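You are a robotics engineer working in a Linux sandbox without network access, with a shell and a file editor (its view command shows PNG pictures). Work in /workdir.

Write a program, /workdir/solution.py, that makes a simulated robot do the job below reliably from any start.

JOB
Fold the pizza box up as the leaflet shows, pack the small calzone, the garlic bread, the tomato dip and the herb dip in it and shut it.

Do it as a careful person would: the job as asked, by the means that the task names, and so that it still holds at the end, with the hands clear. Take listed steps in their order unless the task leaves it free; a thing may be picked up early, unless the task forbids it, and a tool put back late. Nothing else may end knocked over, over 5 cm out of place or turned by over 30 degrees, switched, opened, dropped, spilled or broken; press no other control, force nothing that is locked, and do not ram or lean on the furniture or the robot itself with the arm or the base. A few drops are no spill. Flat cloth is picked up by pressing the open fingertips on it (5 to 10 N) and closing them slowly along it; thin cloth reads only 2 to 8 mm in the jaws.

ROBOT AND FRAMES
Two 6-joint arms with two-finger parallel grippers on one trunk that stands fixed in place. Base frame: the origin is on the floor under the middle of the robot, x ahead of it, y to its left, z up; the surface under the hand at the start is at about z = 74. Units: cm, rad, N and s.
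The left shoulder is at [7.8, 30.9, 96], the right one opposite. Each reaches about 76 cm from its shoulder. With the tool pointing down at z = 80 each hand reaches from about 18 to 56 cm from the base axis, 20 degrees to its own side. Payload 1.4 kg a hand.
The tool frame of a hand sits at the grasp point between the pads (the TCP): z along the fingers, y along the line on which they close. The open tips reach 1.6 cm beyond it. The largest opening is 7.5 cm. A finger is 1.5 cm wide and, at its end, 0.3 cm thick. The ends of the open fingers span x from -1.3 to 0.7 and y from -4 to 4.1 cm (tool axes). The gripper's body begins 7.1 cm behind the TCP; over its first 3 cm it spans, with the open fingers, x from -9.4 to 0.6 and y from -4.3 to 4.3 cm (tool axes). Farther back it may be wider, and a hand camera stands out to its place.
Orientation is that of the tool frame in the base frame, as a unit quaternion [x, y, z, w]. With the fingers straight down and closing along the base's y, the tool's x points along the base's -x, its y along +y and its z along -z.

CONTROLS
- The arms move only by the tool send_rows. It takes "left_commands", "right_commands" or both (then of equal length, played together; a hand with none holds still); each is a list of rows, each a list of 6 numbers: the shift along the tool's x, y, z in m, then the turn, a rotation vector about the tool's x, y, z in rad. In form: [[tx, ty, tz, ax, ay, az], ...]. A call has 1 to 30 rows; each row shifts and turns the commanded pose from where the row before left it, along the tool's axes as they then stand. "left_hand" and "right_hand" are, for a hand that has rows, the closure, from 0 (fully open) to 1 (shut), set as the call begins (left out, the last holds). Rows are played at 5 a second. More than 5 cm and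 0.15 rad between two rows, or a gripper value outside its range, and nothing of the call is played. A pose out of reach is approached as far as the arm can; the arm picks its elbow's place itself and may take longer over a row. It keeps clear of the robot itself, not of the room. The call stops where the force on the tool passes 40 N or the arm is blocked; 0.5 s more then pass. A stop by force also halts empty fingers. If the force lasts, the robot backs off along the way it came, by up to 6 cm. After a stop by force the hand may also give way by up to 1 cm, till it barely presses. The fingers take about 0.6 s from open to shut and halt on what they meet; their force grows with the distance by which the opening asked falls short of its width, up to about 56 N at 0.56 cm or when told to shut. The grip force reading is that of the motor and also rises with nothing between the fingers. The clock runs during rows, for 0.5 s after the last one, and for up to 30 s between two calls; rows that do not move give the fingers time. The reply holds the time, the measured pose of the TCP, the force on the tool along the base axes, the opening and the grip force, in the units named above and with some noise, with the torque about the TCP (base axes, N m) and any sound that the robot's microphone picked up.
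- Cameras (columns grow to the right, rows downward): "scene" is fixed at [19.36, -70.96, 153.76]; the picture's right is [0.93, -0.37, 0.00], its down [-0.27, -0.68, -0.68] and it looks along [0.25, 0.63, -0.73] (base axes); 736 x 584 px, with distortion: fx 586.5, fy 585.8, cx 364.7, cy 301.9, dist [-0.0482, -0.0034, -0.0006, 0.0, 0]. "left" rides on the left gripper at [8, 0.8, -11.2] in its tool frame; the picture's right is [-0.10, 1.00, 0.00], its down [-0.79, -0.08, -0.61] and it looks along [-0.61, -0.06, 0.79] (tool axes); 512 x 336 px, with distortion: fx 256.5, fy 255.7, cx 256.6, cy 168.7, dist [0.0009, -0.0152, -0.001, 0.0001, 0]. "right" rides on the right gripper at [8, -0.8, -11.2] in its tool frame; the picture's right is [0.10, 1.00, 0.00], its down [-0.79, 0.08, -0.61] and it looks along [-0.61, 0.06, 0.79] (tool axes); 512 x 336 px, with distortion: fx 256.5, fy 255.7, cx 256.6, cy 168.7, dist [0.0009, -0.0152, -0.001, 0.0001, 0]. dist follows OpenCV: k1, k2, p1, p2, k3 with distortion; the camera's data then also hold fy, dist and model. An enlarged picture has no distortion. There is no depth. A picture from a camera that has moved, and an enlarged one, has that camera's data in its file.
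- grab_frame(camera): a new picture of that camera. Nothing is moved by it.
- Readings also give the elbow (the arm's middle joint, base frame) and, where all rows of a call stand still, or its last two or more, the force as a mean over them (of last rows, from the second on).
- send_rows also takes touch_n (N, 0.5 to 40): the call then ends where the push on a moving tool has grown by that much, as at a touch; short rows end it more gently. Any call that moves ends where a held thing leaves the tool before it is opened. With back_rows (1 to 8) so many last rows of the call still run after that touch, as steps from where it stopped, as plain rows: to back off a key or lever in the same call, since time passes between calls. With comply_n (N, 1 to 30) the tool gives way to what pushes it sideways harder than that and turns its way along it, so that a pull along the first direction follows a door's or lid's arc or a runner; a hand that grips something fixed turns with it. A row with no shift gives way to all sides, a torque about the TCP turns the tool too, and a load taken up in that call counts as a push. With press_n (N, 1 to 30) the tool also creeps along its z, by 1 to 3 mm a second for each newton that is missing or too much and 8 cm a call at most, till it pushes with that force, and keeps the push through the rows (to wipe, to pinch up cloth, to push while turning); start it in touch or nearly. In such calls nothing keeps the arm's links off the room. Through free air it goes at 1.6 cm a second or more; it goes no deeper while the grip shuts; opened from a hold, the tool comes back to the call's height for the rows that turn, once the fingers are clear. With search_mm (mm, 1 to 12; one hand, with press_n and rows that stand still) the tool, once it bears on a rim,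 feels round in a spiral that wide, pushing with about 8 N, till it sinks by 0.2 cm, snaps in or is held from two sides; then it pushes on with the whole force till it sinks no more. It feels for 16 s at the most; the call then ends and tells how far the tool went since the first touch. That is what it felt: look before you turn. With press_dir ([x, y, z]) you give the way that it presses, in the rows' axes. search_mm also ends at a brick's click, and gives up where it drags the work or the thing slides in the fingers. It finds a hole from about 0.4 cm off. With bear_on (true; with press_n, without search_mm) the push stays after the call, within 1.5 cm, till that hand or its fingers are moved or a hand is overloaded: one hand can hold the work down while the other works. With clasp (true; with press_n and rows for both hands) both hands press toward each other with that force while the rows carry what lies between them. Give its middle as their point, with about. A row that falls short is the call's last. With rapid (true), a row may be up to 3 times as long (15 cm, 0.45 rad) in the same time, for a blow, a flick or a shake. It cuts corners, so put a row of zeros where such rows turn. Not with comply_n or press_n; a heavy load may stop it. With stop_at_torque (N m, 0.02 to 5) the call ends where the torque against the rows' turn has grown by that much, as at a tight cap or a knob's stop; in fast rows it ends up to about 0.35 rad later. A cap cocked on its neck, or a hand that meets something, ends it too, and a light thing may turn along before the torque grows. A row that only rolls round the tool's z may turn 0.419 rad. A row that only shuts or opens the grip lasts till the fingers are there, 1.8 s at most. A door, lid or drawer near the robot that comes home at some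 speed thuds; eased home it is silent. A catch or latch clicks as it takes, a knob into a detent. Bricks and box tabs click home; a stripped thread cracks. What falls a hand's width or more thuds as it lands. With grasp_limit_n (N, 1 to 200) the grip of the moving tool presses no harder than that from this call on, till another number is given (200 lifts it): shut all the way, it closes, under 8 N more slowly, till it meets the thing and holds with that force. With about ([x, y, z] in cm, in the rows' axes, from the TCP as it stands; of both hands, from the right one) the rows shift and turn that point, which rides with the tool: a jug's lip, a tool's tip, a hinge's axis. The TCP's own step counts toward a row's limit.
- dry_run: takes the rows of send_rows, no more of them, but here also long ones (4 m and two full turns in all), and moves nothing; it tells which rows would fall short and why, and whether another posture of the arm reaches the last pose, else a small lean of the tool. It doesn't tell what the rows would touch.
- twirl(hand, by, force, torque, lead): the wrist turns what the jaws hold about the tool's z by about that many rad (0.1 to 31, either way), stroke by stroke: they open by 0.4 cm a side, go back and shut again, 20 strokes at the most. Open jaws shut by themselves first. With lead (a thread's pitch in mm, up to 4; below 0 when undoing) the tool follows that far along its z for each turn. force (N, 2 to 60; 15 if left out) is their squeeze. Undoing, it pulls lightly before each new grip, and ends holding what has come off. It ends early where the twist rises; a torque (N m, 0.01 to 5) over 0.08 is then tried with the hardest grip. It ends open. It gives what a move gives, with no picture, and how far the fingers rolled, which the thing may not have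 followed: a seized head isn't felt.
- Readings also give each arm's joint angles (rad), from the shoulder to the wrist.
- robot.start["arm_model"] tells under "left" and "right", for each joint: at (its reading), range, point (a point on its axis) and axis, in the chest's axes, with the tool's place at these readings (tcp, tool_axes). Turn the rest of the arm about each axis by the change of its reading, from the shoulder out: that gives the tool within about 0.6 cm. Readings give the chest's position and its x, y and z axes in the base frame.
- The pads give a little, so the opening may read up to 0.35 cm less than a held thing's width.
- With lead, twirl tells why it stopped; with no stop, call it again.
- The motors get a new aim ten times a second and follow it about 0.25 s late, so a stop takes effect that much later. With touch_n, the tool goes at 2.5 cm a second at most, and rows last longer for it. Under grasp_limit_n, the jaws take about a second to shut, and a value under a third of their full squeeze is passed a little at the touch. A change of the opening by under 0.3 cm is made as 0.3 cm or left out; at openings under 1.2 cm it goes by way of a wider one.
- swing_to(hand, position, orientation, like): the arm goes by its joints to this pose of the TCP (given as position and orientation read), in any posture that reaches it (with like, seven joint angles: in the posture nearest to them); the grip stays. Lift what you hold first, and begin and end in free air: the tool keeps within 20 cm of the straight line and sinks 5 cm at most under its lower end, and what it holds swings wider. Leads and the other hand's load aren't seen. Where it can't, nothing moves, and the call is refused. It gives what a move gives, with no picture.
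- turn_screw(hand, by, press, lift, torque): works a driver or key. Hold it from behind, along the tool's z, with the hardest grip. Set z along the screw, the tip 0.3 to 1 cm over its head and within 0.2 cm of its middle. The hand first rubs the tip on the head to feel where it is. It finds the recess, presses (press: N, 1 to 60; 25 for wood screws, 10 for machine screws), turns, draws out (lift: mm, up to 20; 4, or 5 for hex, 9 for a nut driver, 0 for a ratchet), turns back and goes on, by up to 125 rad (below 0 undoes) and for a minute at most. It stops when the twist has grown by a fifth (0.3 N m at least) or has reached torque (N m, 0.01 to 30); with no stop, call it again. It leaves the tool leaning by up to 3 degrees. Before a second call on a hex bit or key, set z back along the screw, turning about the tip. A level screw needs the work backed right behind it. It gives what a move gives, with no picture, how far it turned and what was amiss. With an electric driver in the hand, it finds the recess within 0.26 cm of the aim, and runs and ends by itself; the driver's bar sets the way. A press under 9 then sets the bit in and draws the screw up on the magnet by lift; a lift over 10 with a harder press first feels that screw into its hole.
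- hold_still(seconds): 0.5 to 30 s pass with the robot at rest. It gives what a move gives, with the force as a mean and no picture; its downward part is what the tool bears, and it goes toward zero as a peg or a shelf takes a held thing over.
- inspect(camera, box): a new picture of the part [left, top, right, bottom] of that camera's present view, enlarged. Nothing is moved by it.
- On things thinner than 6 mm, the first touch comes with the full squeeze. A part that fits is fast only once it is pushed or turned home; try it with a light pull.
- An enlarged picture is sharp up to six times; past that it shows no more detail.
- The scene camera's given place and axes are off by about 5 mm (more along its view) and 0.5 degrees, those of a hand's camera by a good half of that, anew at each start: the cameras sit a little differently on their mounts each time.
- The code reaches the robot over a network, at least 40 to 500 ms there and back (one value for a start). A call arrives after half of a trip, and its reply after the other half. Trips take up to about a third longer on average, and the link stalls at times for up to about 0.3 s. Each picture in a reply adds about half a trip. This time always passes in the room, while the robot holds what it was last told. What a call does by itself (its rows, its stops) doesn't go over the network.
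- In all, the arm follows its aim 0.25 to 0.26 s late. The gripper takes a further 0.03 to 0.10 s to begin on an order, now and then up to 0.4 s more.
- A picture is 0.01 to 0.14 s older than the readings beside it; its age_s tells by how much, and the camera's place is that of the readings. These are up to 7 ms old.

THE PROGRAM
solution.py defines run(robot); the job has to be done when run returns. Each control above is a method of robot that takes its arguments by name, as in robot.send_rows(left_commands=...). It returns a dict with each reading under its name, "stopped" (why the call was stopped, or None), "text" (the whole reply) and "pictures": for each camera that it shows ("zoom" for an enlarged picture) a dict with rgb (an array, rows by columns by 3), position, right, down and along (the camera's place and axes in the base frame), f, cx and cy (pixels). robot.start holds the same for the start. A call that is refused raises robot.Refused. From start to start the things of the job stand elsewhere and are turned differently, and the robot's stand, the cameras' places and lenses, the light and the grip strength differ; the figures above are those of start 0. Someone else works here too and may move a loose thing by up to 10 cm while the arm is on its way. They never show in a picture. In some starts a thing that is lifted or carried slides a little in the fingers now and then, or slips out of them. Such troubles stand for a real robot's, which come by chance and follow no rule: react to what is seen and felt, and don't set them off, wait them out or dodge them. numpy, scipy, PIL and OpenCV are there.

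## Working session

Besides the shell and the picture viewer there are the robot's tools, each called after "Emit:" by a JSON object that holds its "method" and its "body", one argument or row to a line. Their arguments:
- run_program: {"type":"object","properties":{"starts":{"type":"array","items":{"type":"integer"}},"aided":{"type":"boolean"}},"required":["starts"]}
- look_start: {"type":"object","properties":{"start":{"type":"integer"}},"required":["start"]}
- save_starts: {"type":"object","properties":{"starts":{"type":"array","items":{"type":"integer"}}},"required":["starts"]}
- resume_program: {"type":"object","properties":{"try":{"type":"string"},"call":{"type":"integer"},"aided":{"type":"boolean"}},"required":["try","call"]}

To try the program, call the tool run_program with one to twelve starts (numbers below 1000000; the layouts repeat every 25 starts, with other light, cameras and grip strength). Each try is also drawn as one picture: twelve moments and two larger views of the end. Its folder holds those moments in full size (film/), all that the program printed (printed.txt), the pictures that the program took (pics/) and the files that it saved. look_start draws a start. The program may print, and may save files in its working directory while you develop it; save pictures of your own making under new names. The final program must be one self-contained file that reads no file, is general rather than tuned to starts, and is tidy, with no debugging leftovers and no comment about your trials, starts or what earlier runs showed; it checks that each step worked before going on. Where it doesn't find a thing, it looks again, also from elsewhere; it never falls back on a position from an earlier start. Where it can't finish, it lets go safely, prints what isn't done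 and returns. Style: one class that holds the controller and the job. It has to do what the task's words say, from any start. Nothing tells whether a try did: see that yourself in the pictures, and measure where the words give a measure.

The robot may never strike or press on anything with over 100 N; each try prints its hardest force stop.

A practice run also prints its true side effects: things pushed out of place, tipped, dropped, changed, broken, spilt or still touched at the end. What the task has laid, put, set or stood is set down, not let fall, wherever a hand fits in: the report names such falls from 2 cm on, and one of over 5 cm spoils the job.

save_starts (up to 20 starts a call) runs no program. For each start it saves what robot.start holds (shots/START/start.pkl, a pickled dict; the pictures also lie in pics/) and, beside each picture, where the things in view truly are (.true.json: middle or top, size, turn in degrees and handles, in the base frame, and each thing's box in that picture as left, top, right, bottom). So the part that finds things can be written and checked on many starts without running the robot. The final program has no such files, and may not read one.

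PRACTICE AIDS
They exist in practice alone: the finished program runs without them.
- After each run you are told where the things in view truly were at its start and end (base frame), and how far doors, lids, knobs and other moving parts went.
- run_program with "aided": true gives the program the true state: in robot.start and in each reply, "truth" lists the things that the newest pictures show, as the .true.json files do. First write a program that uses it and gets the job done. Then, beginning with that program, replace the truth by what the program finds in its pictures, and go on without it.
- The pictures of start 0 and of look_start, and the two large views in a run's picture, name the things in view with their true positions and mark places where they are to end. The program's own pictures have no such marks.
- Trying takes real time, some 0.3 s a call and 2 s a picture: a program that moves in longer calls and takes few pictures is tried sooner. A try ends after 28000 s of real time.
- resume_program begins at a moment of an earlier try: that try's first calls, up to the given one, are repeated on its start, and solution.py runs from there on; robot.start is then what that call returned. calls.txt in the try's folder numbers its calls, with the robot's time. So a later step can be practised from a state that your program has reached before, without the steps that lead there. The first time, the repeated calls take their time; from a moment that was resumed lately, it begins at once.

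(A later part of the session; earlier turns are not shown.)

```bash
cd /workdir && cat src/e_ways.py
```

```text
    # ------------------------------------------------------------ ways of holding and folding

    def hinge(self, name):
        """The frame of a panel's crease, in the frame of the box."""
        return panel_poses(np.eye(4), self.folds)[PANELS[name].parent] @ PANELS[name].hinge

    def tipped(self, name, angle):
        """The move, in the frame of the box, that lifts a panel over the base's opposite edge."""
        hinge = PANELS[name].hinge
        move = turn(hinge[:3, 0], -angle, 10 * hinge[:3, 1])
        lowest = self.corners(box=move)[:, 2].min() - self.corners(box=np.eye(4))[:, 2].min()
        return shift(0, 0, max(0, -lowest)) @ move

    @staticmethod
    def press_options(points, height=CARD, width=OPEN, yaws=range(0, 360, 30), most=36):
        """Both fingertips set down on the card."""
        return [option([shift(x, y, height + z + .55 * abs(sin(lean))) @ turn(UP, yaw) @ finger_pose(0, lean=lean)
                        for z in (3, 0)], width, (lean / most) ** 2)
                for (x, y), yaw, lean in itertools.product(points, yaws, np.linspace(-most, most, 7))]

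    def raise_options(self):
        """One finger takes the front end of the blank up by its edge, and the hand closes on it."""
        hinge, length, gap = self.hinge('front'), 10.22, 5.0
        options = []
        for along, lean, last, roll in itertools.product((-1.5, 1.5), range(-40, 41, 10), (0, 10), (0, 180)):
            low = .55 * abs(sin(lean)) * UP
            outside = vec(along, -length - .6, 0) + low
            way = [outside + 5 * UP, outside] + [polar(along, a, length) + low for a in (0, 14, 27, 40, 62)]
            poses = [finger_pose(p, 15, lean, roll, gap) for p in way]
            poses += [finger_pose(polar(along, 75, 7), 12, lean, roll, gap),
                      finger_pose(polar(along, 90 - last, 3), last, lean, roll, gap - 2),
                      finger_pose(polar(along, 90 - last, 3), last, lean, roll)]
            options.append(option(hinge @ poses, gap, lean ** 2 / 300 + (10 - last) / 10, angle=90 - last))
        return options

    def handle_way(self, height, thickness=0.0):
        """The front hand takes the upright front wall by its faces."""
        hinge, tilt = self.hinge('front'), 10 * (thickness == 0)
        options = [option([hinge @ shift(0, thickness / 2, 0) @ finger_pose(polar(0, 90 - tilt, z), tilt, lean, roll)
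                           for z in (7.5, height)], 3.0, lean ** 2 / 200)
                   for lean, roll in itertools.product(range(-20, 21, 10), (0, 180))]
        return self.best(self.front_hand, options, FRONT)

    def side_way(self, name):
        """With the blank tipped, a flat side is taken by its faces and turned up."""
        hinge, length, angle = self.hinge(name), PANELS[name].length, self.folds[name]
        lift = 20 if self.near in name else 40
        edge = apply(np.linalg.inv(hinge) @ self.tipped(name, lift) @ hinge, polar(0, angle, length))
        options = []
        for along, tilt, lean, roll in itertools.product((-5, 0, 5), range(10, 41, 10), range(-45, 46, 15), (0, 180)):
            askew = 90 - tilt - angle - lift
            if -10 < askew < 49:
                around = finger_pose(edge + along * EX, tilt, lean, roll, 2.6 * sin(askew) / cos(askew))
                around = shift(0, 3 * sin(tilt), -3 * cos(tilt)) @ around
                held = finger_pose(polar(along, 90 - tilt, length - 2.6), tilt, lean, roll)
                away = shift(0, 0, -4.5 / cos(lean))
                way = [around @ away, around, held, turn(EX, 10 - tilt) @ held, held @ away]
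                options.append(option(hinge @ way, 4.0, (askew / 35) ** 2 + (lean / 40) ** 2, lift=lift))
        return self.best(self.rear_hand, options, PANELS)

    def flatten_way(self):
        """Shut fingers lay the front down again."""
        hinge = self.hinge('front')
        way = ((80, 12), (68, 8.3), (45, 8.3), (22, 8.3), (1, 8.3))
        options = [option([hinge @ finger_pose(polar(along, a, r), tilt * (1 - a / 80), lean, roll) for a, r in way],
                          cost=(tilt ** 2 + lean ** 2) / 2000)
                   for along, tilt, lean, roll in itertools.product(
                       (-6, 0, 6), (0, 18), (-20, 0, 20), (0, 180, -30, 30, 150, 210))]
        return self.best(self.front_hand, options, FRONT[:3], alone=True)

    def overbend_way(self, name):
        """A side that stands half up is taken by its faces and turned to its crease's end."""
        hinge = self.hinge(name)
        edge = polar(0, self.folds[name], PANELS[name].length)
        options = []
        for along, lean, roll in itertools.product(vec(0, 3, 6) * hinge[1, 0], range(-40, 41, 10), (0, 180)):
            around = finger_pose(vec(along, .7 * edge[1], 1.2), 0, lean, roll)
            held = finger_pose(vec(along, 0, 2), 0, lean, roll)
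            turned = [turn(EX, 90 - a) @ held for a in (90, 118, 146, 118, 90)]
            way = [shift(0, 0, 5) @ around, around, *turned, shift(0, 0, 5) @ held]
            options.append(option(hinge @ way, 1.0, (lean / 40) ** 2 + along ** 2 / 200))
        return self.best(self.rear_hand, options, [n for n in PANELS if rides_on(n, name)], alone=True)

    def ear_way(self, name):
        """One finger keeps the front wall down, the other sweeps the ear beside it into the box."""
        x, y, _ = self.hinge(name)[:3, 3]
        frame, away = shift(x, y, 0) @ turn(UP, 90 * np.sign(x)), -np.sign(x)
        options = []
        for tilt, lean, roll in itertools.product((0, -8, -16), range(-40, 41, 10), (0, 180)):
            overhang = max(0, 47 * (away * cos(roll) < 0) - away * lean)
            if overhang < 20:
                lead, low = .55 + 4 * sin(overhang), CARD + .55 * abs(sin(lean))
                way = [((3.3, -2.3, z), OPEN) for z in (6, 0)] + [((3.3, 1.7, 0), 3.5)]
                way += [((3.3 * cos(a), 3.3 * sin(a), .8), OPEN) for a in (40, 65, 90, 115, 136, 90)]
                way += [((1.2, 3.3, 6), OPEN)]
                poses = [finger_pose(vec(away * (x + lead), y, z + low - width * sin(tilt)), tilt, lean, roll, width)
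                         for (x, y, z), width in way]
                options.append(option(frame @ poses, OPEN, (tilt ** 2 + overhang ** 2 / 2) / 200 + lean ** 2 / 2000))
        return self.best(self.front_hand, options, (name, *FRONT[:3]))

    def sweep_options(self, name, angle):
        """Shut fingers lie against the outside of an ear that is folded by an angle."""
        face = self.hinge(name) @ turn(EX, -angle)
        normal, (x, z, radius) = face[:3, 2], FINGER_BALLS.T
        options = []
        for pose in UPRIGHT_FINGERS:
            middles = apply(pose, np.c_[x, .8 * radius * np.sign(pose[:3, 1] @ normal), z])
            ahead = np.where(middles[:, 2] < 5.2, middles @ normal + radius, 0)
            k = ahead.argmax()
            if ahead[k] < 1.7:
                place = apply(face, (0, -3.7, -CARD / 2)) - radius[k] * normal - middles[k]
                options.append(option([shift(*place[:2], 0) @ pose], cost=ahead[k] ** 2 / 3 + 2 + 2 * pose[2, 2]))
        return options

    def sweep_way(self, name, end):
        """Shut fingers sweep a back ear into the box."""
        front, stages = self.arms[self.front_hand], []
        other, solids = balls(front, front.goal, front.width), self.solids([name])
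        for angle in np.linspace(self.folds[name] - 25, end, 6):
            stages.append(self.rate(self.rear_hand, self.sweep_options(name, angle), solids, self.box)[:40])
            for way in stages[-1]:
                way.cost += tightness_cost(crowding(way.body, other))
        cost, poses = self.best_chain(stages)
        if cost > 9:
            raise RuntimeError('no hand can get at the ' + name)
        return option(poses, cost=cost, hand=self.rear_hand)

    def roll_options(self, table):
        """One finger rolls the inner wall over the ears while the other backs the front wall."""
        hinge = self.hinge('front')
        return [option([hinge @ finger_pose(vec(along, y, z), tilt, lean, roll, -width)
                        for y, z, tilt, width, _, _ in table], 5.5, lean ** 2 / 300)
                for along, lean, roll in itertools.product((-1.5, 0, 1.5), range(-30, 31, 10), (0, 180))]

    def lift_way(self):
        """With the box tipped, the flat lid is taken by its flap and raised."""
        options = []
        for lift, askew, bent in itertools.product((18, 26), (15, 30), (0, -20)):
            way = ((lift, -5, 0, askew), (0, 30, 6, 10), (0, 52, 15, bent / 2), (0, 75, 25, bent), (0, 40, 6, 0))
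            frames = [self.tipped('flap', t) @ flap_crease(b, l) @ turn(EX, 90 - f) for t, b, l, f in way]
            for along, lean, roll in itertools.product((-4, 0, 4), range(-30, 31, 15), (0, 180)):
                poses = frames @ finger_pose(vec(along, 0, .8), 0, lean, roll)
                around, away = poses[0] @ shift(0, -2 * sin(askew) * cos(roll), 0), shift(0, 0, -5.5 / cos(lean))
                options.append(option([around @ away, around, *poses[1:], poses[-1] @ away], 4.0,
                                      (askew / 35) ** 2 + (lean / 40) ** 2 - bent / 100, lift=lift))
        return self.best(self.rear_hand, options, PANELS)

    def wing_way(self, name):
        """A wing is taken from the flap's end and twisted in by the wrist."""
        options = []
        for lift, lean in itertools.product((0, 6, 12, 18, 24), (90, 75, 60)):
            hinge = self.tipped('flap', lift) @ self.hinge(name)
            side = np.sign(hinge[0, 3])
            held, away = finger_pose(vec(3 * side, 0, 2.3), 0, side * lean, 90 + 90 * side), shift(0, 0, -5.5)
            turned = [turn(EX, 90 - a) @ held for a in (*np.linspace(self.folds[name], 152, 4), 90)]
            options.append(option(hinge @ [turned[0] @ away, *turned, turned[-1] @ away], 1.0,
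                                  abs(75 - lean) / 100 + lift / 15, lift=lift))
        return self.best(self.rear_hand, options, PANELS)

    def flap_way(self):
        """The flap is taken by its faces and bent in, and the lid is left standing off the table."""
        back, lid, flap = (self.folds[name] for name in LID[:3])
        options = []
        for askew, low in itertools.product((0, 20), (0, 10, 20)):
            way = ((back, lid, flap + askew), ((back + low) / 2, 0, 60), (low, 0, 112), (low + 10, 0, 65),
                   (40, 4, 60), (25, 2, 60))
            frames = [flap_crease(b, l) @ turn(EX, 90 - f) for b, l, f in way]
            for along, lean, roll in itertools.product((-3, 0, 3), range(-30, 31, 15), (0, 180)):
                poses = frames @ finger_pose(vec(along, 0, 1.7), 0, lean, roll)
                around, away = poses[0] @ shift(0, -2.5 * sin(askew) * cos(roll), 0), shift(0, 0, -4.5 / cos(lean))
                options.append(option([around @ away, around, *poses[1:], poses[-1] @ away], 4.0,
                                      (askew / 35) ** 2 + (lean / 40) ** 2 + (20 - low) / 100))
        return self.best(self.rear_hand, options, PANELS)

    def swing_way(self):
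        """Shut fingers go under the lid and swing it over; then they open astride its crease."""
        edge = self.hinge('flap')[:3, 3]
        under = max(edge[2] - 4.5, 2.5) - edge[2]
        way = [(edge + (0, y, under), 60, 0) for y in (3, -3.5)]
        way += [(apply(flap_crease(back, lid), (0, y, -.3)), tilt, width) for back, lid, y, tilt, width, _ in SWING]
        options = [option([finger_pose(p, -tilt, lean, roll, width) for p, tilt, width in way], cost=lean ** 2 / 1000)
                   for lean, roll in itertools.product(range(-30, 31, 10), (0, 180))]
        return self.best(self.rear_hand, options, LID, alone=True)

    def cradle_way(self):
        """One finger lies on the lid, the other bends the flap in, and both lead it down."""
        options, flap = [], self.folds['flap']
        for lean, roll in itertools.product(range(-20, 21, 10), (0, 180)):
            poses, widths = [], []
            for lid, bent in ((66, flap), (66, (flap + 110) / 2), (66, 112), (73, 112), (80, 112)):
                outer, upper = apply(flap_crease(88, lid), [polar(0, bent - 3, 2.6), (0, 3.6, -CARD / 2)])
                _, y, z = upper - outer
                widths.append(np.hypot(y, z))
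                poses.append(finger_pose(outer, np.degrees(np.arctan2(z, y)), lean, roll, widths[-1]))
            options.append(option([poses[0] @ shift(0, 0, -6), *poses], 5.0, lean ** 2 / 200, widths=widths))
        return self.best(self.front_hand, options, [*PANELS, *ITEMS], alone=True)
```

```bash
cd /workdir && sed -n 1,340p src/f_steps.py
```

```text
    # ------------------------------------------------------------ holding and sliding the box

    def press(self, way, newtons=22):
        self.travel(way.hand, way.poses[0], way.width)
        self.follow(way.hand, way.poses[1], pace=.7)
        self.push(way.hand, -newtons * UP)

    def lift_off(self, hand):
        self.push(hand, 0)
        self.follow(hand, shift(0, 0, 3) @ self.goal(hand))

    def hold_down(self, options):
        """The rear hand presses on the base, so that the front hand has room for one of the options."""
        if not self.arms[self.rear_hand].force.any():
            points = itertools.product((-3, 0, 3), (0, 4))
            cost, hold, _ = self.best_pair(
                self.rate(self.rear_hand, self.press_options(points), self.solids(), self.box),
                self.rate(self.front_hand, options, self.solids(FRONT), self.box))
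            if cost > 25:
                raise RuntimeError('the hands cannot get at the front wall')
            self.rest(self.front_hand)
            self.press(hold)
            self.look(self.front_hand)

    def take(self, hand, squeeze=200):
        """Shuts the hand on a panel."""
        if self.pinch(hand, squeeze) < .1:
            raise RuntimeError('the fingers have missed the card')

    def hold_front(self, height=1.5):
        """The front hand takes the box by its rolled wall."""
        if self.holder is None:
            way = self.handle_way(height, .7)
            self.travel(way.hand, way.poses[0], way.width)
            self.settle(way.hand, .3)
            self.follow(way.hand, way.poses[1])
            self.settle(way.hand)
            self.take(way.hand)
            self.holder, self.held_at = way.hand, way.poses[1]

    def let_go(self, rise, width=OPEN):
        hand, self.holder = self.holder, None
        self.release(hand, width)
        self.back_off(hand, rise)

    def room_at(self, place, aloft):
        """How much room the box has at a place, among the things and on the table."""
        box = on_table(*place)
        poses = panel_poses(box, self.folds)
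        rim = np.vstack([apply(poses[name], strewn(panel.corners, 1.5)[0]) for name, panel in PANELS.items()])
        rooms = [block_distance(solid, rim).min() - 1.5 for solid in [*self.things.values(), *ROBOT_BODY]]
        return min(*rooms, rim[:, 0].min() - (20 if aloft else 14),
                   self.corners(['base'], box)[:, 0].min() - self.table_edge)

    def best_place(self, liked, plans, aloft):
        """A place near the liked one (x, y, yaw) to which the box can slide and where the plans work."""
        arm, here = self.arms[self.holder], self.state()[:3]
        box, goal, grasp = self.box, arm.goal, np.linalg.inv(self.box) @ self.pose(self.holder)
        if self.front_hand == 'left':
            liked = liked[0], -liked[1], np.sign(here[2]) * 180 - liked[2]
        steps, squeezed = vec(1.5, 2.5, 4), min(0, self.room_at(here, False)) - .5

        @functools.cache
        def cost(offset):
            place = liked + steps * offset
            if self.room_at(place, aloft) < 0 or any(
                    self.room_at(between, False) < squeezed for between in np.linspace(here, place, 6)[1:-1]):
                return np.inf
            try:
                self.box = on_table(*place)
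                held = self.best(self.holder, [option([grasp])], PANELS, alone=True)
                arm.goal = held.q[0]
                return held.cost + sum(plan().cost for plan in plans) + np.square(offset).sum() / 15
            except RuntimeError:
                return np.inf
            finally:
                self.box, arm.goal = box, goal

        offsets = sorted(itertools.product(range(-4, 9, 2), range(-8, 7, 2), range(-8, 7, 2)), key=np.linalg.norm)
        best = next((offset for offset in offsets if cost(offset) < np.inf), None)
        if best is None:
            raise RuntimeError('there is no place for the box where the hands can work on it')
        while True:
            better = min((tuple(best + step) for step in np.vstack([np.eye(3), -np.eye(3)])), key=cost)
            if cost(better) > cost(best) - .1:
                self.P('place', liked + steps * best, 'cost %.1f' % cost(best), cost.cache_info().currsize)
                return on_table(*liked + steps * best)
            best = better

    def bring(self, liked, *plans, aloft=False):
        """The holding hand slides the box to where the plans work; returns the way of the first."""
        hand, target = self.holder, self.best_place(liked, plans, aloft)
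        for _ in range(2):
            if np.linalg.norm(difference(self.box, target) * np.repeat([1, 30], 3)) > 1.5:
                self.rest(OTHER[hand])
                self.held_at = target @ np.linalg.inv(self.box) @ self.goal(hand)
                self.follow(hand, self.held_at, 0, pace=1)
                self.settle(hand, .3)
                self.box = target
                self.look(OTHER[hand])
        return plans[0]()

    def tip(self, name, way):
        """The holding hand tips the box, and the other closes on a panel. Returns the moves of the box."""
        box = self.box
        moves = box @ [self.tipped(name, angle) for angle in np.linspace(0, way.lift, 11)] @ np.linalg.inv(box)
        if way.lift:
            self.rest(way.hand)
            self.together({self.holder: moves @ self.held_at})
            self.settle(self.holder, .3)
        try:
            self.box = moves[-1] @ box
            self.travel(way.hand, way.poses[0], OPEN)
        finally:
            self.box = box
        self.settle(way.hand, .5)
        self.follow(way.hand, way.poses[1])
        self.settle(way.hand, .3)
        self.note('around', way.hand, pic=True)
        self.take(way.hand)
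        return moves

    def until(self, least):
        """Counts the attempts while a crease is folded less than it should be."""
        for attempt in range(5):
            short = [name for name, angle in least.items() if self.folds[name] < angle - attempt]
            if not short:
                return
            if attempt < 4:
                yield attempt
        raise RuntimeError('the %s does not stay folded' % short[0])

    # ------------------------------------------------------------ folding the tray

    def raise_front(self):
        """Takes the front end of the blank up, and ends with the front hand shut on it."""
        hand = self.front_hand
        self.hold_down(self.raise_options())
        for _ in range(4):
            way, inward = self.best(hand, self.raise_options(), FRONT), self.box[:3, 1]
            over, planted, at_edge = way.poses[:3]
            if self.folds['front'] < 5:
                self.travel(hand, over, way.width)
                self.follow(hand, shift(0, 0, .9) @ planted)
                self.settle(hand)
                for loosening in (True, False):
                    self.follow(hand, planted, -3 * UP, pace=.3)
                    self.follow(hand, at_edge, 5 * inward - 3 * UP, pace=.15)
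                    self.note('edge', hand)
                    if loosening:
                        self.follow(hand, [shift(0, 0, z) @ at_edge for z in (1.6, .6)], 5 * inward, pace=.5)
                        self.follow(hand, shift(0, 0, .6) @ planted, 0, pace=.3)
            else:
                self.travel(hand, shift(-1.5 * inward) @ over, way.width)
                self.follow(hand, shift(.5 * UP - 1.5 * inward) @ planted)
                self.settle(hand)
                self.follow(hand, shift(.5 * UP + .5 * inward) @ at_edge, 5 * inward, pace=.5)
            self.follow(hand, way.poses[3:6], 5 * inward, pace=.8)
            self.follow(hand, way.poses[6:-1], 2 * inward)
            self.note('upright', hand, pic=True)
            if self.pinch(hand) > .1:
                self.follow(hand, way.poses[-1], 0)
                self.folds['front'], self.holder, self.held_at = way.angle, hand, way.poses[-1]
                return
            self.look(hand, 'front')
        raise RuntimeError('the front wall does not come up')

    def start_sides(self):
        """Flat sides cannot be picked up, so the blank is tipped by its front wall to crease them."""
        for name in (self.far + ' side', self.near + ' side'):
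            for _ in self.until({name: 32}):
                if self.holder is None:
                    self.raise_front()
                    self.lift_off(self.rear_hand)
                    self.look(self.rear_hand, 'front')
                way = self.bring((39, -9, 10), lambda: self.side_way(name), aloft=True)
                moves = self.tip(name, way)
                askew = difference(moves[-1] @ way.poses[2], way.poses[1])
                along = [nudge(move @ way.poses[2], askew * share ** 4)
                         for move, share in zip(moves, np.linspace(0, 1, len(moves)))]
                self.together({self.holder: moves[::-1] @ self.held_at, way.hand: along[::-1]})
                self.follow(way.hand, way.poses[3])
                self.call('hold_still', seconds=2)
                self.follow(way.hand, way.poses[2])
                self.release(way.hand)
                self.follow(way.hand, way.poses[4])
                self.folds[name] = 45
                self.look(way.hand, name)

    def lay_front_down(self):
        hand = self.front_hand
        if self.holder == hand:
            self.bring((39, -9, 10), lambda: self.overbend_way(self.near + ' side'), self.flatten_way)
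            self.rest(self.rear_hand)
            self.let_go(9)
            self.folds['front'] = 45
            self.look(hand, 'front')
        for _ in range(3):
            if self.folds['front'] < 22:
                return
            way = self.flatten_way()
            self.rest(self.rear_hand)
            self.travel(hand, way.poses[0], 0)
            self.follow(hand, way.poses[1:], pace=1.2)
            self.push(hand, -8 * UP)
            self.lift_off(hand)
            self.folds['front'] = 14
            self.look(hand, 'front')
        raise RuntimeError('the front wall does not lie down')

    def raise_side(self, side):
        """Bends a side over till it stays upright, and holds it while its front ear is folded in."""
        name, ear, hand = side + ' side', side + ' front ear', self.rear_hand
        for _ in self.until({name: 74, ear: 60}):
            self.lay_front_down()
            self.rest(self.front_hand)
            way = self.overbend_way(name)
            self.travel(hand, way.poses[0], OPEN)
            self.follow(hand, way.poses[1])
            self.settle(hand, .3)
            self.take(hand)
            if self.folds[name] < 78:
                self.follow(hand, way.poses[2:5 if self.folds[ear] < 30 else 4], -3 * UP)
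                self.call('hold_still', seconds=15)
                self.note('over', hand, pic=True)
                self.follow(hand, way.poses[5], 0)
            self.follow(hand, way.poses[6])
            self.folds[name], self.holder, self.held_at = 90, hand, way.poses[6]
            self.look(self.front_hand, name)
            if self.folds[ear] < 60:
                ahead = [lambda: self.overbend_way(self.far + ' side')] if side == self.near else []
                self.fold_front_ear(self.bring((39, -3, 21), lambda: self.ear_way(ear), *ahead))
                self.folds[ear] = 78
            self.let_go(5, 4)
            self.rest(hand)
            self.look(self.front_hand, name, ear)

    def fold_front_ear(self, way):
        hand = way.hand
        self.push(self.holder, -8 * UP)
        self.travel(hand, way.poses[0], OPEN)
        self.follow(hand, shift(1.5 * UP) @ way.poses[1])
        self.settle(hand, .3)
        self.follow(hand, way.poses[1], -8 * UP, pace=.7)
        self.follow(hand, way.poses[2], width=3.5, pace=3)
        self.follow(hand, way.poses[3:-2], 0, OPEN, pace=1.2)
        self.settle(hand, .4)
        self.call('hold_still', seconds=2)
        self.note('ear', hand, pic=True)
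        self.follow(hand, way.poses[-2:])

    def sweep(self, name, way, seconds):
        hand = way.hand
        self.travel(hand, shift(5 * UP) @ way.poses[0], 0)
        self.follow(hand, way.poses[:-1])
        self.follow(hand, way.poses[-1], pace=.7)
        self.settle(hand, .2)
        self.call('hold_still', seconds=seconds)
        self.note('swept', hand, pic=True)
        self.follow(hand, [*way.poses[-2:0:-1], shift(5 * UP) @ way.poses[1]])

    def raise_sides(self):
        for side in (self.near, self.far):
            self.raise_side(side)

    def fold_back_ears(self):
        hand, names = self.front_hand, ('left back ear', 'right back ear')
        for _ in self.until(dict.fromkeys(names, 40)):
            self.rest(self.rear_hand)
            self.press(self.best(hand, self.press_options([(0, -5)], width=0)), 15)
            self.look(self.rear_hand)
            for name in names:
                if self.folds[name] < 40:
                    self.sweep(name, self.sweep_way(name, 115), 1)
                    self.folds[name] = 60
            self.look(self.rear_hand, *names)
            self.lift_off(hand)

    def stroke(self, table):
        """Leads the front hand through a table of places, openings and forces at the front wall."""
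        way = self.best(self.front_hand, self.roll_options(table), FRONT)
        self.travel(way.hand, way.poses[0], way.width)
        forces = np.array([self.box[:3, :3] @ (0, y, z) for *_, y, z in table])
        for width, rows in itertools.groupby(range(1, len(table)), lambda k: table[k][3]):
            rows = list(rows)
            self.follow(way.hand, way.poses[rows], forces[rows], width, pace=1)
        width = self.pinch(way.hand, rows=6)
        self.note('stroke', way.hand, pic=True)
        return width

    def roll_front(self):
        hand = self.front_hand
        for _ in self.until({'inner': 75}):
            self.hold_down(self.raise_options())
            if self.folds['front'] < 42:
                self.raise_front()
                hinge = self.box @ self.hinge('front')
                self.follow(hand, turn(hinge[:3, 0], self.folds['front'] - 94, hinge[:3, 3]) @ self.held_at)
                self.call('hold_still', seconds=5)
                self.let_go(9)
                self.folds['front'] = 52
                self.look(hand, 'front')
            if self.folds['top'] < 28:
                self.stroke(HOOK)
                self.release(hand)
                self.back_off(hand, 6)
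                self.folds['top'] = 42
                self.look(hand, 'front', 'top')
            if self.folds['top'] >= 28:
                if .6 < self.stroke(TUCK) < 2.2:
                    self.push(hand, 8 * UP)
                    self.push(hand, -10 * UP)
                    self.note('down', hand)
                    self.folds.update({name: 90 for name in (*FRONT, 'left side', 'right side')})
                self.release(hand, 4)
                self.back_off(hand, 8)
                self.look(hand, *FRONT[:3])

    def seat_tabs(self):
        """Presses the inner wall down till its tabs click into their slots."""
        hand = self.front_hand
        if self.arms[self.rear_hand].force.any():
            self.lift_off(self.rear_hand)
        self.rest(self.rear_hand)
        for attempt in range(4):
            self.look(hand)
            if self.clicks < 2:
                way = self.handle_way(1.6, .8)
                self.travel(hand, way.poses[0], way.width)
                self.follow(hand, way.poses[1])
                self.settle(hand)
                self.pinch(hand, 8, rows=8)
                for newtons in (12, 20, 26, 32):
                    self.push(hand, -newtons * UP)
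                self.note('seat', hand)
                self.release(hand, 3)
                self.follow(hand, way.poses[0])
            way = self.best(hand, self.press_options([(0, -9.6)], 5.3, OPEN, (90, 270), 18), FRONT)
            self.travel(hand, way.poses[0], OPEN)
```

```bash
cd /workdir && sed -n 340,630p src/f_steps.py
```

```text
            self.travel(hand, way.poses[0], OPEN)
            self.follow(hand, shift(.7 * UP) @ way.poses[1])
            self.settle(hand)
            self.follow(hand, way.poses[1], pace=.5)
            for newtons in (10, 18, 26):
                self.push(hand, -newtons * UP)
            self.note('top', hand, pic=True)
            self.lift_off(hand)
            if self.clicks >= 2:
                self.folds.update(top=90, inner=90)
                return
        raise RuntimeError('the tabs do not click into their slots')

    # ------------------------------------------------------------ creasing the lid

    def set_back_ears(self):
        """The back wall gets past the ears only if these stay square."""
        for name in ('left back ear', 'right back ear'):
            for attempt in self.until({name: 87}):
                self.hold_front()
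                way = self.bring((39, -3, 20), lambda: self.sweep_way(name, 158))
                self.push(self.holder, -8 * UP)
                self.sweep(name, way, 10 + 5 * attempt)
                self.folds[name] = 90
                self.look(way.hand, name)

    def raise_lid(self):
        hand = self.rear_hand
        for _ in range(3):
            if self.hinge('flap')[2, 3] > 7:
                return
            self.hold_front()
            way = self.bring((43, -17, 19), self.lift_way, aloft=True)
            moves = self.tip('flap', way)
            down = [nudge(way.poses[1], difference(*way.poses[1:3]) * share) for share in np.linspace(0, 1, len(moves))]
            self.together({self.holder: moves[::-1] @ self.held_at, hand: down})
            self.push(self.holder, -10 * UP)
            self.follow(hand, way.poses[3:5], [self.box[:3, :3] @ polar(0, a, 2) for a in (115, 85)])
            self.call('hold_still', seconds=5)
            self.note('up', hand, pic=True)
            self.follow(hand, way.poses[[3, 5]], 0)
            self.release(hand)
            self.follow(hand, way.poses[6])
            self.folds.update(back=20, lid=20)
            self.look(hand, 'back', 'lid')
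        raise RuntimeError('the lid does not stay up')

    def fold_wings(self):
        hand = self.rear_hand
        for name, liked in ((self.far + ' wing', (43, -17, 19)), (self.near + ' wing', (44, -20, 17))):
            for attempt in self.until({name: 86}):
                self.raise_lid()
                self.hold_front()
                way = self.bring(liked, lambda: self.wing_way(name), aloft=True)
                self.tip('flap', way)
                self.push(self.holder, -8 * UP)
                self.follow(hand, way.poses[2:5])
                self.settle(hand, .3)
                self.call('hold_still', seconds=12 + 6 * attempt)
                self.note('over', hand, pic=True)
                self.follow(hand, way.poses[5])
                self.release(hand, 4)
                self.follow(hand, way.poses[6])
                self.back_off(hand, 2)
                self.follow(self.holder, self.held_at, pace=1)
                self.folds[name] = 88
                self.look(hand, 'back', 'lid', name)

    def fold_flap(self):
        hand = self.rear_hand
        for _ in self.until({'flap': 45}):
            self.raise_lid()
            self.hold_front()
            way = self.bring((40, -12, 13), self.flap_way, aloft=True)
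            self.push(self.holder, -8 * UP)
            self.travel(hand, way.poses[0], OPEN)
            self.follow(hand, way.poses[1])
            self.settle(hand, .3)
            self.take(hand)
            self.follow(hand, way.poses[2:4])
            self.settle(hand, .3)
            self.call('hold_still', seconds=8)
            self.note('over', hand, pic=True)
            self.follow(hand, way.poses[4:7])
            self.release(hand)
            self.follow(hand, way.poses[7])
            self.folds.update(back=10, lid=20, flap=58)
            self.look(hand, *LID[:3])
        self.hold_front()
        self.bring((40, -12, 13), self.swing_way, self.cradle_way, aloft=True)
        self.let_go(6, 3)
        self.rest(hand)
        self.look(self.front_hand, 'back', 'lid')

    # ------------------------------------------------------------ packing

    @staticmethod
    def grasp_options(item):
        """The hand comes down around an item, across its width."""
        round_ = len(item.yaws) == 1
        options = []
        for along, yaw, tilt, lean, roll in itertools.product(
                (0,) if round_ else (-2, 0, 2), range(0, 180, 15) if round_ else (-10, 0, 10),
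                (0,) if round_ else (-10, 0, 10), range(-55, 56, 5), (0, 180)):
            pose = turn(UP, yaw) @ finger_pose(0, tilt, lean, roll) @ shift(.5, 0, 1.3)
            height = (2.4 if round_ else 2) + 2 * abs(sin(tilt))
            options.append(option([shift(along, 0, height + z) @ pose for z in (4.5, 0)], OPEN,
                                  along ** 2 / 2 + (tilt / 8) ** 2 + (lean / 25) ** 2 + (0 if round_ else yaw ** 2 / 100)))
        return options

    def pick(self, name, hand):
        """Takes an item lightly; returns its pose in the tool frame."""
        item = ITEMS[name]
        for _ in range(4):
            self.locate(name, hand)
            way = self.best(hand, self.grasp_options(item), [name], frame=self.places[name])
            self.travel(hand, way.poses[0], OPEN)
            self.settle(hand, .25)
            again = self.spot(name, self.view(hand))
            if again is None or np.linalg.norm((again - self.places[name])[:2, 3]) > 1.3:
                continue
            self.follow(hand, way.poses[1], pace=1)
            self.settle(hand, .2)
            width = self.pinch(hand, item.squeeze, rows=12)
            self.note('picked %.1f N' % self.reading[hand + '_finger_force'], hand)
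            if abs(width - item.size[1]) < 1.2:
                return np.linalg.inv(self.pose(hand)) @ self.places[name]
            self.release(hand)
            self.follow(hand, way.poses[0])
        raise RuntimeError('the %s cannot be taken' % name)

    def carrying_way(self, name, hand, held, end):
        """The lowest way on which a held item gets to above the tool pose end."""
        arm, size, start = self.arms[hand], ITEMS[name].size, self.goal(hand)
        step, shares = difference(start, end), np.linspace(0, 1, 25)
        straight = np.array([nudge(start, step * share) for share in shares])
        options = []
        for bow, height, rising in itertools.product(range(-21, 22, 7), (2, 5, 7.5, 10, 14, 18, 22), (0, .2, .4, .6)):
            poses, heights = straight.copy(), np.interp(shares, (rising - .2, rising), (2, height))
            poses[:, :3, 3] += np.outer(bow * np.sin(np.pi * shares), unit(np.cross(UP, step[:3]))) + np.outer(heights, UP)
            options.append(option(poses, size[1], heights.mean() / 3 + abs(bow) / 20))
        a, b, _ = size / 2 - 1.5
        arm.load = np.c_[apply(held, list(itertools.product((-a, 0, a), (-b, b), [1.5]))), np.full(6, 1.5)]
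        try:
            return self.best(hand, options, [name], frame=np.eye(4))
        finally:
            arm.load = arm.load[:0]

    def move_item(self, name, hand, target):
        """Picks an item up and sets it down at a pose; False if it slips out on the way."""
        item = ITEMS[name]
        self.rest(OTHER[hand])
        held, options = self.pick(name, hand), []
        width = self.reading[hand + '_grip_width']
        for yaw, swing in itertools.product(range(0, 360, 15 if len(item.yaws) == 1 else 180), range(-30, 31, 5)):
            pose = target @ turn(UP, yaw) @ np.linalg.inv(held) @ turn(EY, swing, (-.5, 0, .3))
            turned = np.linalg.norm(difference(self.goal(hand), pose)[3:])
            options.append(option([shift(0, 0, 5) @ pose, pose], width + 1.4, (swing / 15) ** 2 + turned ** 2 / 2))
        down = self.best(hand, options, [name], frame=np.eye(4))
        way = self.carrying_way(name, hand, held, down.poses[1])
        self.P('carry', name, '%.1f %.1f' % (down.cost, way.cost), way.poses[::6, 2, 3] - TABLE)
        for poses in (way.poses[:1], way.poses[1:], shift(0, 0, 1.2) @ down.poses[1]):
            self.follow(hand, poses, pace=2.5)
            self.settle(hand, .3)
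            if self.reading[hand + '_grip_width'] < width - 2:
                self.grip(hand, OPEN)
                self.lift_off(hand)
                return False
        self.follow(hand, shift(0, 0, -.1) @ down.poses[1], pace=.4)
        self.settle(hand, .2)
        self.note('set', hand)
        self.release(hand, down.width)
        self.follow(hand, down.poses[0])
        self.set_place(name, target)
        return True

    def make_room(self):
        """Sets dips that stand where the box will be worked on aside."""
        for name in sorted((name for name in ITEMS if 'dip' in name), key=lambda name: -abs(self.places[name][1, 3])):
            for _ in range(3):
                x, y, _ = here = self.places[name][:3, 3]
                if x > 62 or abs(y) > 45:
                    break
                hand = self.side_of(name)
                spots = GRID[cv2.erode(np.uint8(self.bare_table), np.ones((19, 19))) > 0]
                spots = spots[(spots[:, 1] * np.sign(y) > 50) & (spots[:, 0] > self.table_edge + 5)
                              & (np.linalg.norm((spots - self.arms[hand].point[0])[:, :2], axis=1) < 52)]
                for solid in self.solids([name])[1:]:
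                    spots = spots[block_distance(solid, spots) > 7]
                if not len(spots):
                    break
                self.move_item(name, hand, shift(spots[np.linalg.norm(spots - here, axis=1).argmin()]))
                self.locate(name, hand)
        for hand in HANDS:
            self.rest(hand)

    def pack(self, name):
        hand = self.side_of(name)
        for _ in range(4):
            target = self.box @ shift(*ITEMS[name].place, CARD) @ turn(UP, 90)
            set_down = self.move_item(name, hand, target)
            self.locate(name, hand)
            if set_down and np.linalg.norm((self.places[name] - target)[:2, 3]) < 1.5:
                return
        raise RuntimeError('the %s does not get to its place' % name)

    # ------------------------------------------------------------ shutting

    def swing_lid_over(self):
        """The rear hand swings the lid over while the front hand keeps the box from sliding."""
        front, rear = self.front_hand, self.rear_hand
        self.hold_front(2.6)
        self.push(front, -10 * UP)
        self.look(rear, *LID[:3])
        way, backward = self.swing_way(), self.box[:3, 1]
        forces = [0 * UP] * 2 + [-newtons * (backward + UP * (back > 86)) for back, *_, newtons in SWING]
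        self.travel(rear, way.poses[0], 0)
        self.follow(rear, way.poses[1:7], forces[1:7], pace=1.2)
        self.call('hold_still', seconds=5)
        self.note('swung', front, pic=True)
        hinge = self.box @ self.hinge('front')
        grasp = np.linalg.inv(hinge) @ self.held_at
        self.release(front, 1.5)
        self.holder = None
        self.follow(front, [hinge @ finger_pose(vec(grasp[0, 3], -.2, 2.6), tilt, -np.degrees(np.arcsin(grasp[0, 2])),
                                                180 * (grasp[1, 1] < 0), 4) for tilt in (5, 25, 48)], 2 * backward, 4)
        for k in range(7, 11):
            self.follow(rear, way.poses[k], forces[k], SWING[k - 2][4], pace=1.2)
        self.note('over', front, pic=True)
        self.back_off(front, 5)
        self.folds.update(back=90, lid=64)
        return way.poses[-1]

    def shut(self):
        front, rear = self.front_hand, self.rear_hand
        self.rest(rear)
        self.look(front)
        home = self.swing_lid_over()
        self.look(front, 'lid', 'flap')
        way, backward = self.cradle_way(), self.box[:3, 1]
        self.travel(front, way.poses[0], way.widths[0])
        self.follow(front, way.poses[1], pace=.8)
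        self.settle(front, .3)
        for pose, width, pace in zip(way.poses[2:], way.widths[1:], (1.5, 1.5, .8, .5)):
            self.follow(front, pose, 3 * backward - 2 * UP, width, pace)
            self.note('cradle', front, pic=True)
        self.follow(rear, home, -10 * UP - 3 * backward, pace=.8)
        self.release(front, 6)
        self.back_off(front, 5)
        self.folds.update(lid=88, flap=90)
        self.press(self.best(front, self.press_options([(0, -7)], 5.2, 0, most=21), [*PANELS, *ITEMS]), 18)
        self.push(rear, 0)
        self.back_off(rear, 6)
        self.call('hold_still', seconds=5)
        self.lift_off(front)
        self.rest(rear)
        self.look(front, 'lid', 'flap')
        self.rest(front)
        if self.folds['back'] + self.folds['lid'] < 175 or self.folds['flap'] < 75:
            raise RuntimeError('the lid does not stay shut')

    # ------------------------------------------------------------ the whole job

    def stand_clear(self):
        """Puts down and lets go of what the hands hold, and takes them out of the way."""
        for hand in sorted(HANDS, key=lambda hand: hand == self.holder):
            moves = [functools.partial(self.release, hand, min(OPEN, self.reading[hand + '_grip_width'] + 2.5)),
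                     functools.partial(self.back_off, hand, 6), functools.partial(self.rest, hand)]
            if hand == self.holder:
                moves.insert(0, functools.partial(self.follow, hand, self.held_at, 0))
            for move in moves:
                with contextlib.suppress(RuntimeError, self.robot.Refused):
                    move()
        self.holder = None

    def steps(self):
        return [('find the box', self.calibrate), ('find the food', self.find_things),
                ('make room', self.make_room), ('crease the sides', self.start_sides),
                ('raise the sides and fold the front ears in', self.raise_sides),
                ('fold the back ears in', self.fold_back_ears), ('roll the front wall', self.roll_front),
                ('seat the tabs', self.seat_tabs), ('square the back ears', self.set_back_ears),
                ('raise the lid and fold its wings in', self.fold_wings), ('fold the flap in', self.fold_flap),
                *[('pack the ' + name, functools.partial(self.pack, name)) for name in ITEMS],
                ('shut the box', self.shut)]
```

```bash
cd /workdir && cat src/d_looking.py
```

```text
    # ------------------------------------------------------------ looking

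    def camera_pose(self, hand, q, given):
        arm = self.arms[hand]
        return true_pose(arm, q) @ arm.mount @ np.linalg.inv(read_pose(arm, q)) @ given

    def view(self, camera, around=None):
        """A new picture, enlarged around some points if these are given."""
        if around is None:
            picture = self.call('grab_frame', camera=camera)['pictures'][camera]
        else:
            pixels, size = project(self.cameras[camera], around), vec(*self.cameras[camera].size[::-1])
            part = np.r_[(pixels.min(0) - 20).clip(0, size - 60), (pixels.max(0) + 20).clip(60, size)]
            picture = self.call('inspect', camera=camera, box=part.astype(int).tolist())['pictures']['zoom']
        view = camera_of(picture)
        view.camera, view.given = camera, view.pose
        if camera in HANDS:
            view.q = self.joints(camera)
            view.pose = self.camera_pose(camera, view.q, view.given)[0]
            view.doubt = np.repeat([.08, .004], 3) * (1 + np.linalg.norm(self.arms[camera].force) / 3)
        else:
            view.pose = self.scene_flaw @ view.given
            view.doubt = np.repeat([.15, .0005], 3)
        view.tones = tones_of(picture) - self.casts[camera]
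        view.open = open_parts(view, [self.body(hand) for hand in HANDS])
        return view

    def state(self):
        return np.r_[self.box[:2, 3], yaw_of(self.box), list(self.folds.values())]

    def corners(self, names=PANELS, box=None, **folds):
        poses = panel_poses(self.box if box is None else box, {**self.folds, **folds})
        return np.vstack([apply(poses[name], PANELS[name].corners) for name in names])

    def vantages(self, hand, targets, distances, count):
        """Rated poses from which the hand's camera faces one of the targets."""
        options, draw = [], self.random.uniform
        for _ in range(count):
            pose = turn(UP, draw(0, 360)) @ finger_pose(0, draw(-45, 45), draw(-40, 50))
            target = targets[self.random.integers(len(targets))]
            options.append(option([shift(target - apply(pose, EYE + draw(*distances) * SIGHT)) @ pose], OPEN))
        solids = [(pose, half + 3) for pose, half in self.solids(['unseen things'])] + self.solids()
        other = self.body(OTHER[hand])
        ways = [way for way in self.rate(hand, options, solids) if crowding(way.body, other) < 0]
        for way in ways:
            way.view = SimpleNamespace(**vars(self.cameras[hand]))
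            way.view.pose = way.poses[0] @ self.arms[hand].camera
            way.view.open = open_parts(way.view, [way.body, other])
        if not ways:
            raise RuntimeError('the %s hand finds no place to look from' % hand)
        return ways

    def overview(self, turns):
        """Pictures of the table from both hands, turned inward by some angles, and from the scene camera."""
        views = []
        for inward in turns:
            for hand in HANDS:
                rest = shift(0, 0, 8) @ self.rest_pose(hand)
                self.travel(hand, turn(UP, -inward * np.sign(rest[1, 3]), rest[:3, 3]) @ rest, OPEN)
            views += [self.view(camera) for camera in self.cameras]
        return views

    def survey(self):
        """Finds the flat blank and the leaflet, with the cameras as the robot reckons them."""
        self.things = {'leaflet': block(on_table(0, 0), (55, -80, 0), (99, 80, 30)),
                       'unseen things': block(on_table(0, 0), (0, -99, 0), (99, 99, 4))}
        views = []
        for turns in ((-35, 25), (-5, 50)):
            views += self.overview(turns)
            for camera in self.cameras:
                own = [view for view in views if view.camera == camera]
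                tones = np.vstack([from_above(view, GRID[50:90, 40:-40]).reshape(-1, 3) for view in own])
                tones = tones[tones[:, 0] > np.nanmedian(tones[:, 0]) - .3]
                cast = np.float32(np.percentile(tones, 20, axis=0) * (0, 1, 1) - GREY)
                self.casts[camera] += cast
                for view in own:
                    view.tones -= cast
                    view.doubt = np.repeat([1, .045] if camera in HANDS else [.6, .009], 3)
            blank = find_blank(views)
            for view, step in zip(views, blank.cameras):
                view.pose, view.doubt = nudge(view.pose, step), view.doubt / 4
            leaflet = find_leaflet(views)
            if blank.met.sum() > .55 * blank.seen.sum() > 50 and leaflet.met.sum() > .4 * leaflet.seen.sum():
                break
        else:
            raise RuntimeError('the flat box and its leaflet are not found')
        self.box = on_table(*blank.state[:3])
        self.things['leaflet'] = block(on_table(*leaflet.state) @ LEAFLET_LEAN, (-.3, -21.5, -10), (18, 21.5, 30))
        return views

    def telling_poses(self, hand, count):
        """Poses from which pictures of the blank tell most about the arm's flaws."""
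        arm = self.arms[hand]
        ways = self.vantages(hand, apply(self.box, np.outer(range(-12, 33, 4), EY)), (22, 38), 500)
        q, cameras = np.vstack([way.q for way in ways]), []
        for shares in np.eye(len(FLAWS) + 1, len(FLAWS)):
            set_flaws(arm, shares)
            cameras.append(true_pose(arm, q) @ arm.mount @ arm.camera)
        gains = []
        for way, slopes in zip(ways, np.stack([difference(cameras[-1], c) for c in cameras[:-1]], -1)):
            edges = in_sight(way.view, box_edges(self.state(), way.view.pose[:3, 3]))
            firmness = edges.camera_slopes.T * edges.weight * edges.bare @ edges.camera_slopes + np.eye(6) / 99
            gains.append(slopes.T @ np.linalg.solve(4 * np.linalg.inv(firmness) + PLAY, slopes))
        known, chosen = np.eye(len(FLAWS)), []
        for _ in range(count):
            k = np.argmax(np.linalg.slogdet(known + gains)[1] - [way.cost / 4 for way in ways])
            known = known + gains.pop(k)
            chosen.append(ways.pop(k))
        return chosen

    def fit_flaws(self, views):
        """Fits the flaws of both arms and the place of the blank to pictures from the hands."""
        shares = np.zeros(2 * len(FLAWS))
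        for doubt in (1, .6, .6):
            state, measured = self.state(), {hand: [] for hand in HANDS}
            for view in views:
                view.pose = self.camera_pose(view.camera, view.q, view.given)[0]
                view.doubt = doubt * np.repeat([1.3, .05], 3)
                fit = align([view], box_edges, state, np.full(len(state), .001), 60)
                if fit.met.sum() > .55 * fit.seen.sum() > 20:
                    weights = np.linalg.inv(np.linalg.cholesky(fit.variance[-6:, -6:] + PLAY))
                    seen = np.linalg.inv(self.box) @ nudge(view.pose, fit.cameras[0])
                    measured[view.camera].append((view.q, view.given, seen, weights))
            if min(map(len, measured.values())) < 8:
                return False

            def misses(guess):
                rows = []
                for hand, own in zip(HANDS, np.split(guess[3:], 2)):
                    set_flaws(self.arms[hand], own)
                    q, given, seen, weights = map(np.array, zip(*measured[hand]))
                    miss = difference(self.camera_pose(hand, q, given), on_table(*guess[:3]) @ seen)
                    rows.extend(np.einsum('nij,nj->ni', weights, miss))
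                return np.concatenate(rows + [guess[3:]])

            best = least_squares(misses, np.r_[state[:3], shares], loss='soft_l1', f_scale=2, ftol=1e-3).x
            left_over = misses(best)[:-len(shares)].reshape(-1, 6)
            self.box, shares = on_table(*best[:3]), best[3:]
            self.P('flaws', best[:3], np.linalg.norm(shares).round(1), np.linalg.norm(left_over, axis=1).round().astype(int))
        return np.mean(np.linalg.norm(left_over, axis=1) < 5) > .85

    def calibrate(self):
        """Learns from pictures of the flat blank where the hands and the cameras really are."""
        for _ in range(2):
            views = self.survey()
            for hand in HANDS:
                ways = self.telling_poses(hand, 10)
                while ways:
                    ways.sort(key=lambda way: -abs(way.q - self.arms[hand].goal).max())
                    self.travel(hand, ways.pop().poses[0])
                    views.append(self.view(hand))
                self.rest(hand)
            if self.fit_flaws([view for view in views if view.camera in HANDS]):
                break
        else:
            raise RuntimeError('the pictures of the flat box do not agree')
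        scene = self.view('scene', self.corners())
        scene.doubt = np.repeat([.9, .012], 3)
        fit = align([scene], box_edges, self.state(), np.full(len(self.state()), .001), 60)
        self.scene_flaw = nudge(scene.pose, fit.cameras[0]) @ np.linalg.inv(scene.given)
        self.P('scene', fit.met.sum(), fit.seen.sum(), fit.cameras[0] * (1, 1, 1, 57, 57, 57))
        self.rear_hand, self.front_hand = self.near, self.far = HANDS if self.box[1, 1] > 0 else HANDS[::-1]
        self.bare_table, self.table_edge = find_table([view for view in views if view.camera in HANDS])

    def look(self, hand, *names):
        """Takes a free hand over the box, and measures where that stands and how it is folded."""
        wanted = np.r_[[True] * 3, np.isin(CREASES, names)]
        spread = np.r_[np.r_[.3, .3, 1, np.full(len(CREASES), 9)][wanted], np.repeat([.08, .004], 3)]

        def merit(way):
            edges = in_sight(way.view, box_edges(self.state(), way.view.pose[:3, 3]))
            slopes = np.c_[edges.slopes[:, wanted], edges.camera_slopes] * spread
            firmness = slopes.T * edges.weight * (.1 + .3 * edges.bare) @ slopes + np.eye(len(spread))
            left = np.diag(np.linalg.inv(firmness))[:-6]
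            return -np.log(left).sum() - way.cost / 2 - abs(way.q - self.arms[hand].goal).max()

        views = []
        for range_ in (2, 4, 7):
            ways = self.vantages(hand, [self.corners(names or ['base']).mean(0)], (20 + range_, 32 + range_), 200)
            self.travel(hand, max(ways[:40], key=merit).poses[0], OPEN)
            views = views or [self.view(OTHER[hand]), self.view('scene', self.corners())]
            views.append(self.view(hand))
            fit = track_box(views, self.state(), names, range_)
            self.tracked(fit, names)
            if fit.met.sum() > .55 * fit.seen.sum() > 20:
                self.box = on_table(*fit.state[:3])
                for name, angle in zip(CREASES, fit.state[3:]):
                    if name in names or self.folds[name] > 5:
                        self.folds[name] = angle
                return
        raise RuntimeError('the box does not look as it should')

    def set_place(self, name, pose):
        size = {**ITEMS, 'board': BOARD}[name].size
        self.places[name], self.things[name] = pose, block(pose, size * (-.5, -.5, 0), size * (.5, .5, 1))

    def side_of(self, name):
        return HANDS[int(self.places[name][1, 3] < 0)]

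    def search(self, names, turns=(-35,)):
        """Finds roughly where items lie, anywhere on the table."""
        views = self.overview(turns)
        for name in names:
            _, *place = find_item(views, ITEMS[name], table_grid((self.table_edge, -70), (80, 70), .3))
            self.set_place(name, on_table(*place))
        return views

    def locate(self, name, hand):
        """Finds an item exactly, from close above it."""
        for turns in ((-45, 0), (-20, 30), ()):
            around = self.places[name][:3, 3]
            way = min(self.vantages(hand, [around], (24, 34), 300),
                      key=lambda way: way.cost / 2 + 8 * unit(around - way.view.pose[:3, 3])[2])
            self.travel(hand, way.poses[0], OPEN)
            place = self.spot(name, self.view(hand))
            if place is not None:
                return self.set_place(name, place)
            if turns:
                self.search([name], turns)
        raise RuntimeError('the %s is not found' % name)

    def spot(self, name, view):
        """Where a picture shows an item near its last place: in the box, on the board or on the table."""
        around = self.places[name][:2, 3]
        grid = table_grid(around - 16, around + 16, .16)
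        _, *place = find_item([view], ITEMS[name], grid + .5 * UP)
        ring = apply(on_table(*place), oval(*ITEMS[name].size[:2] + 3))
        floor = float(merged(brownness(from_above(view, ring[None]))[0]) > .6)
        if abs(apply(np.linalg.inv(self.box), ring.mean(0))).max() < 10:
            floor = CARD
        score, *place = find_item([view], ITEMS[name], grid + floor * UP)
        self.P('spot', name, '%.2f' % score, vec(*place), floor)
        return shift(0, 0, floor) @ on_table(*place) if score > .4 else None

    def find_things(self):
        views = self.search(ITEMS)
        for name in ITEMS:
            self.locate(name, self.side_of(name))
        between = (self.places['calzone'] + self.places['garlic bread'])[:2, 3] / 2
        views.append(self.view(self.side_of('garlic bread')))
        _, *place = find_item(views, BOARD, table_grid(between - 18, between + 18, .4))
        self.set_place('board', on_table(*place))
        self.things.pop('unseen things', None)
```

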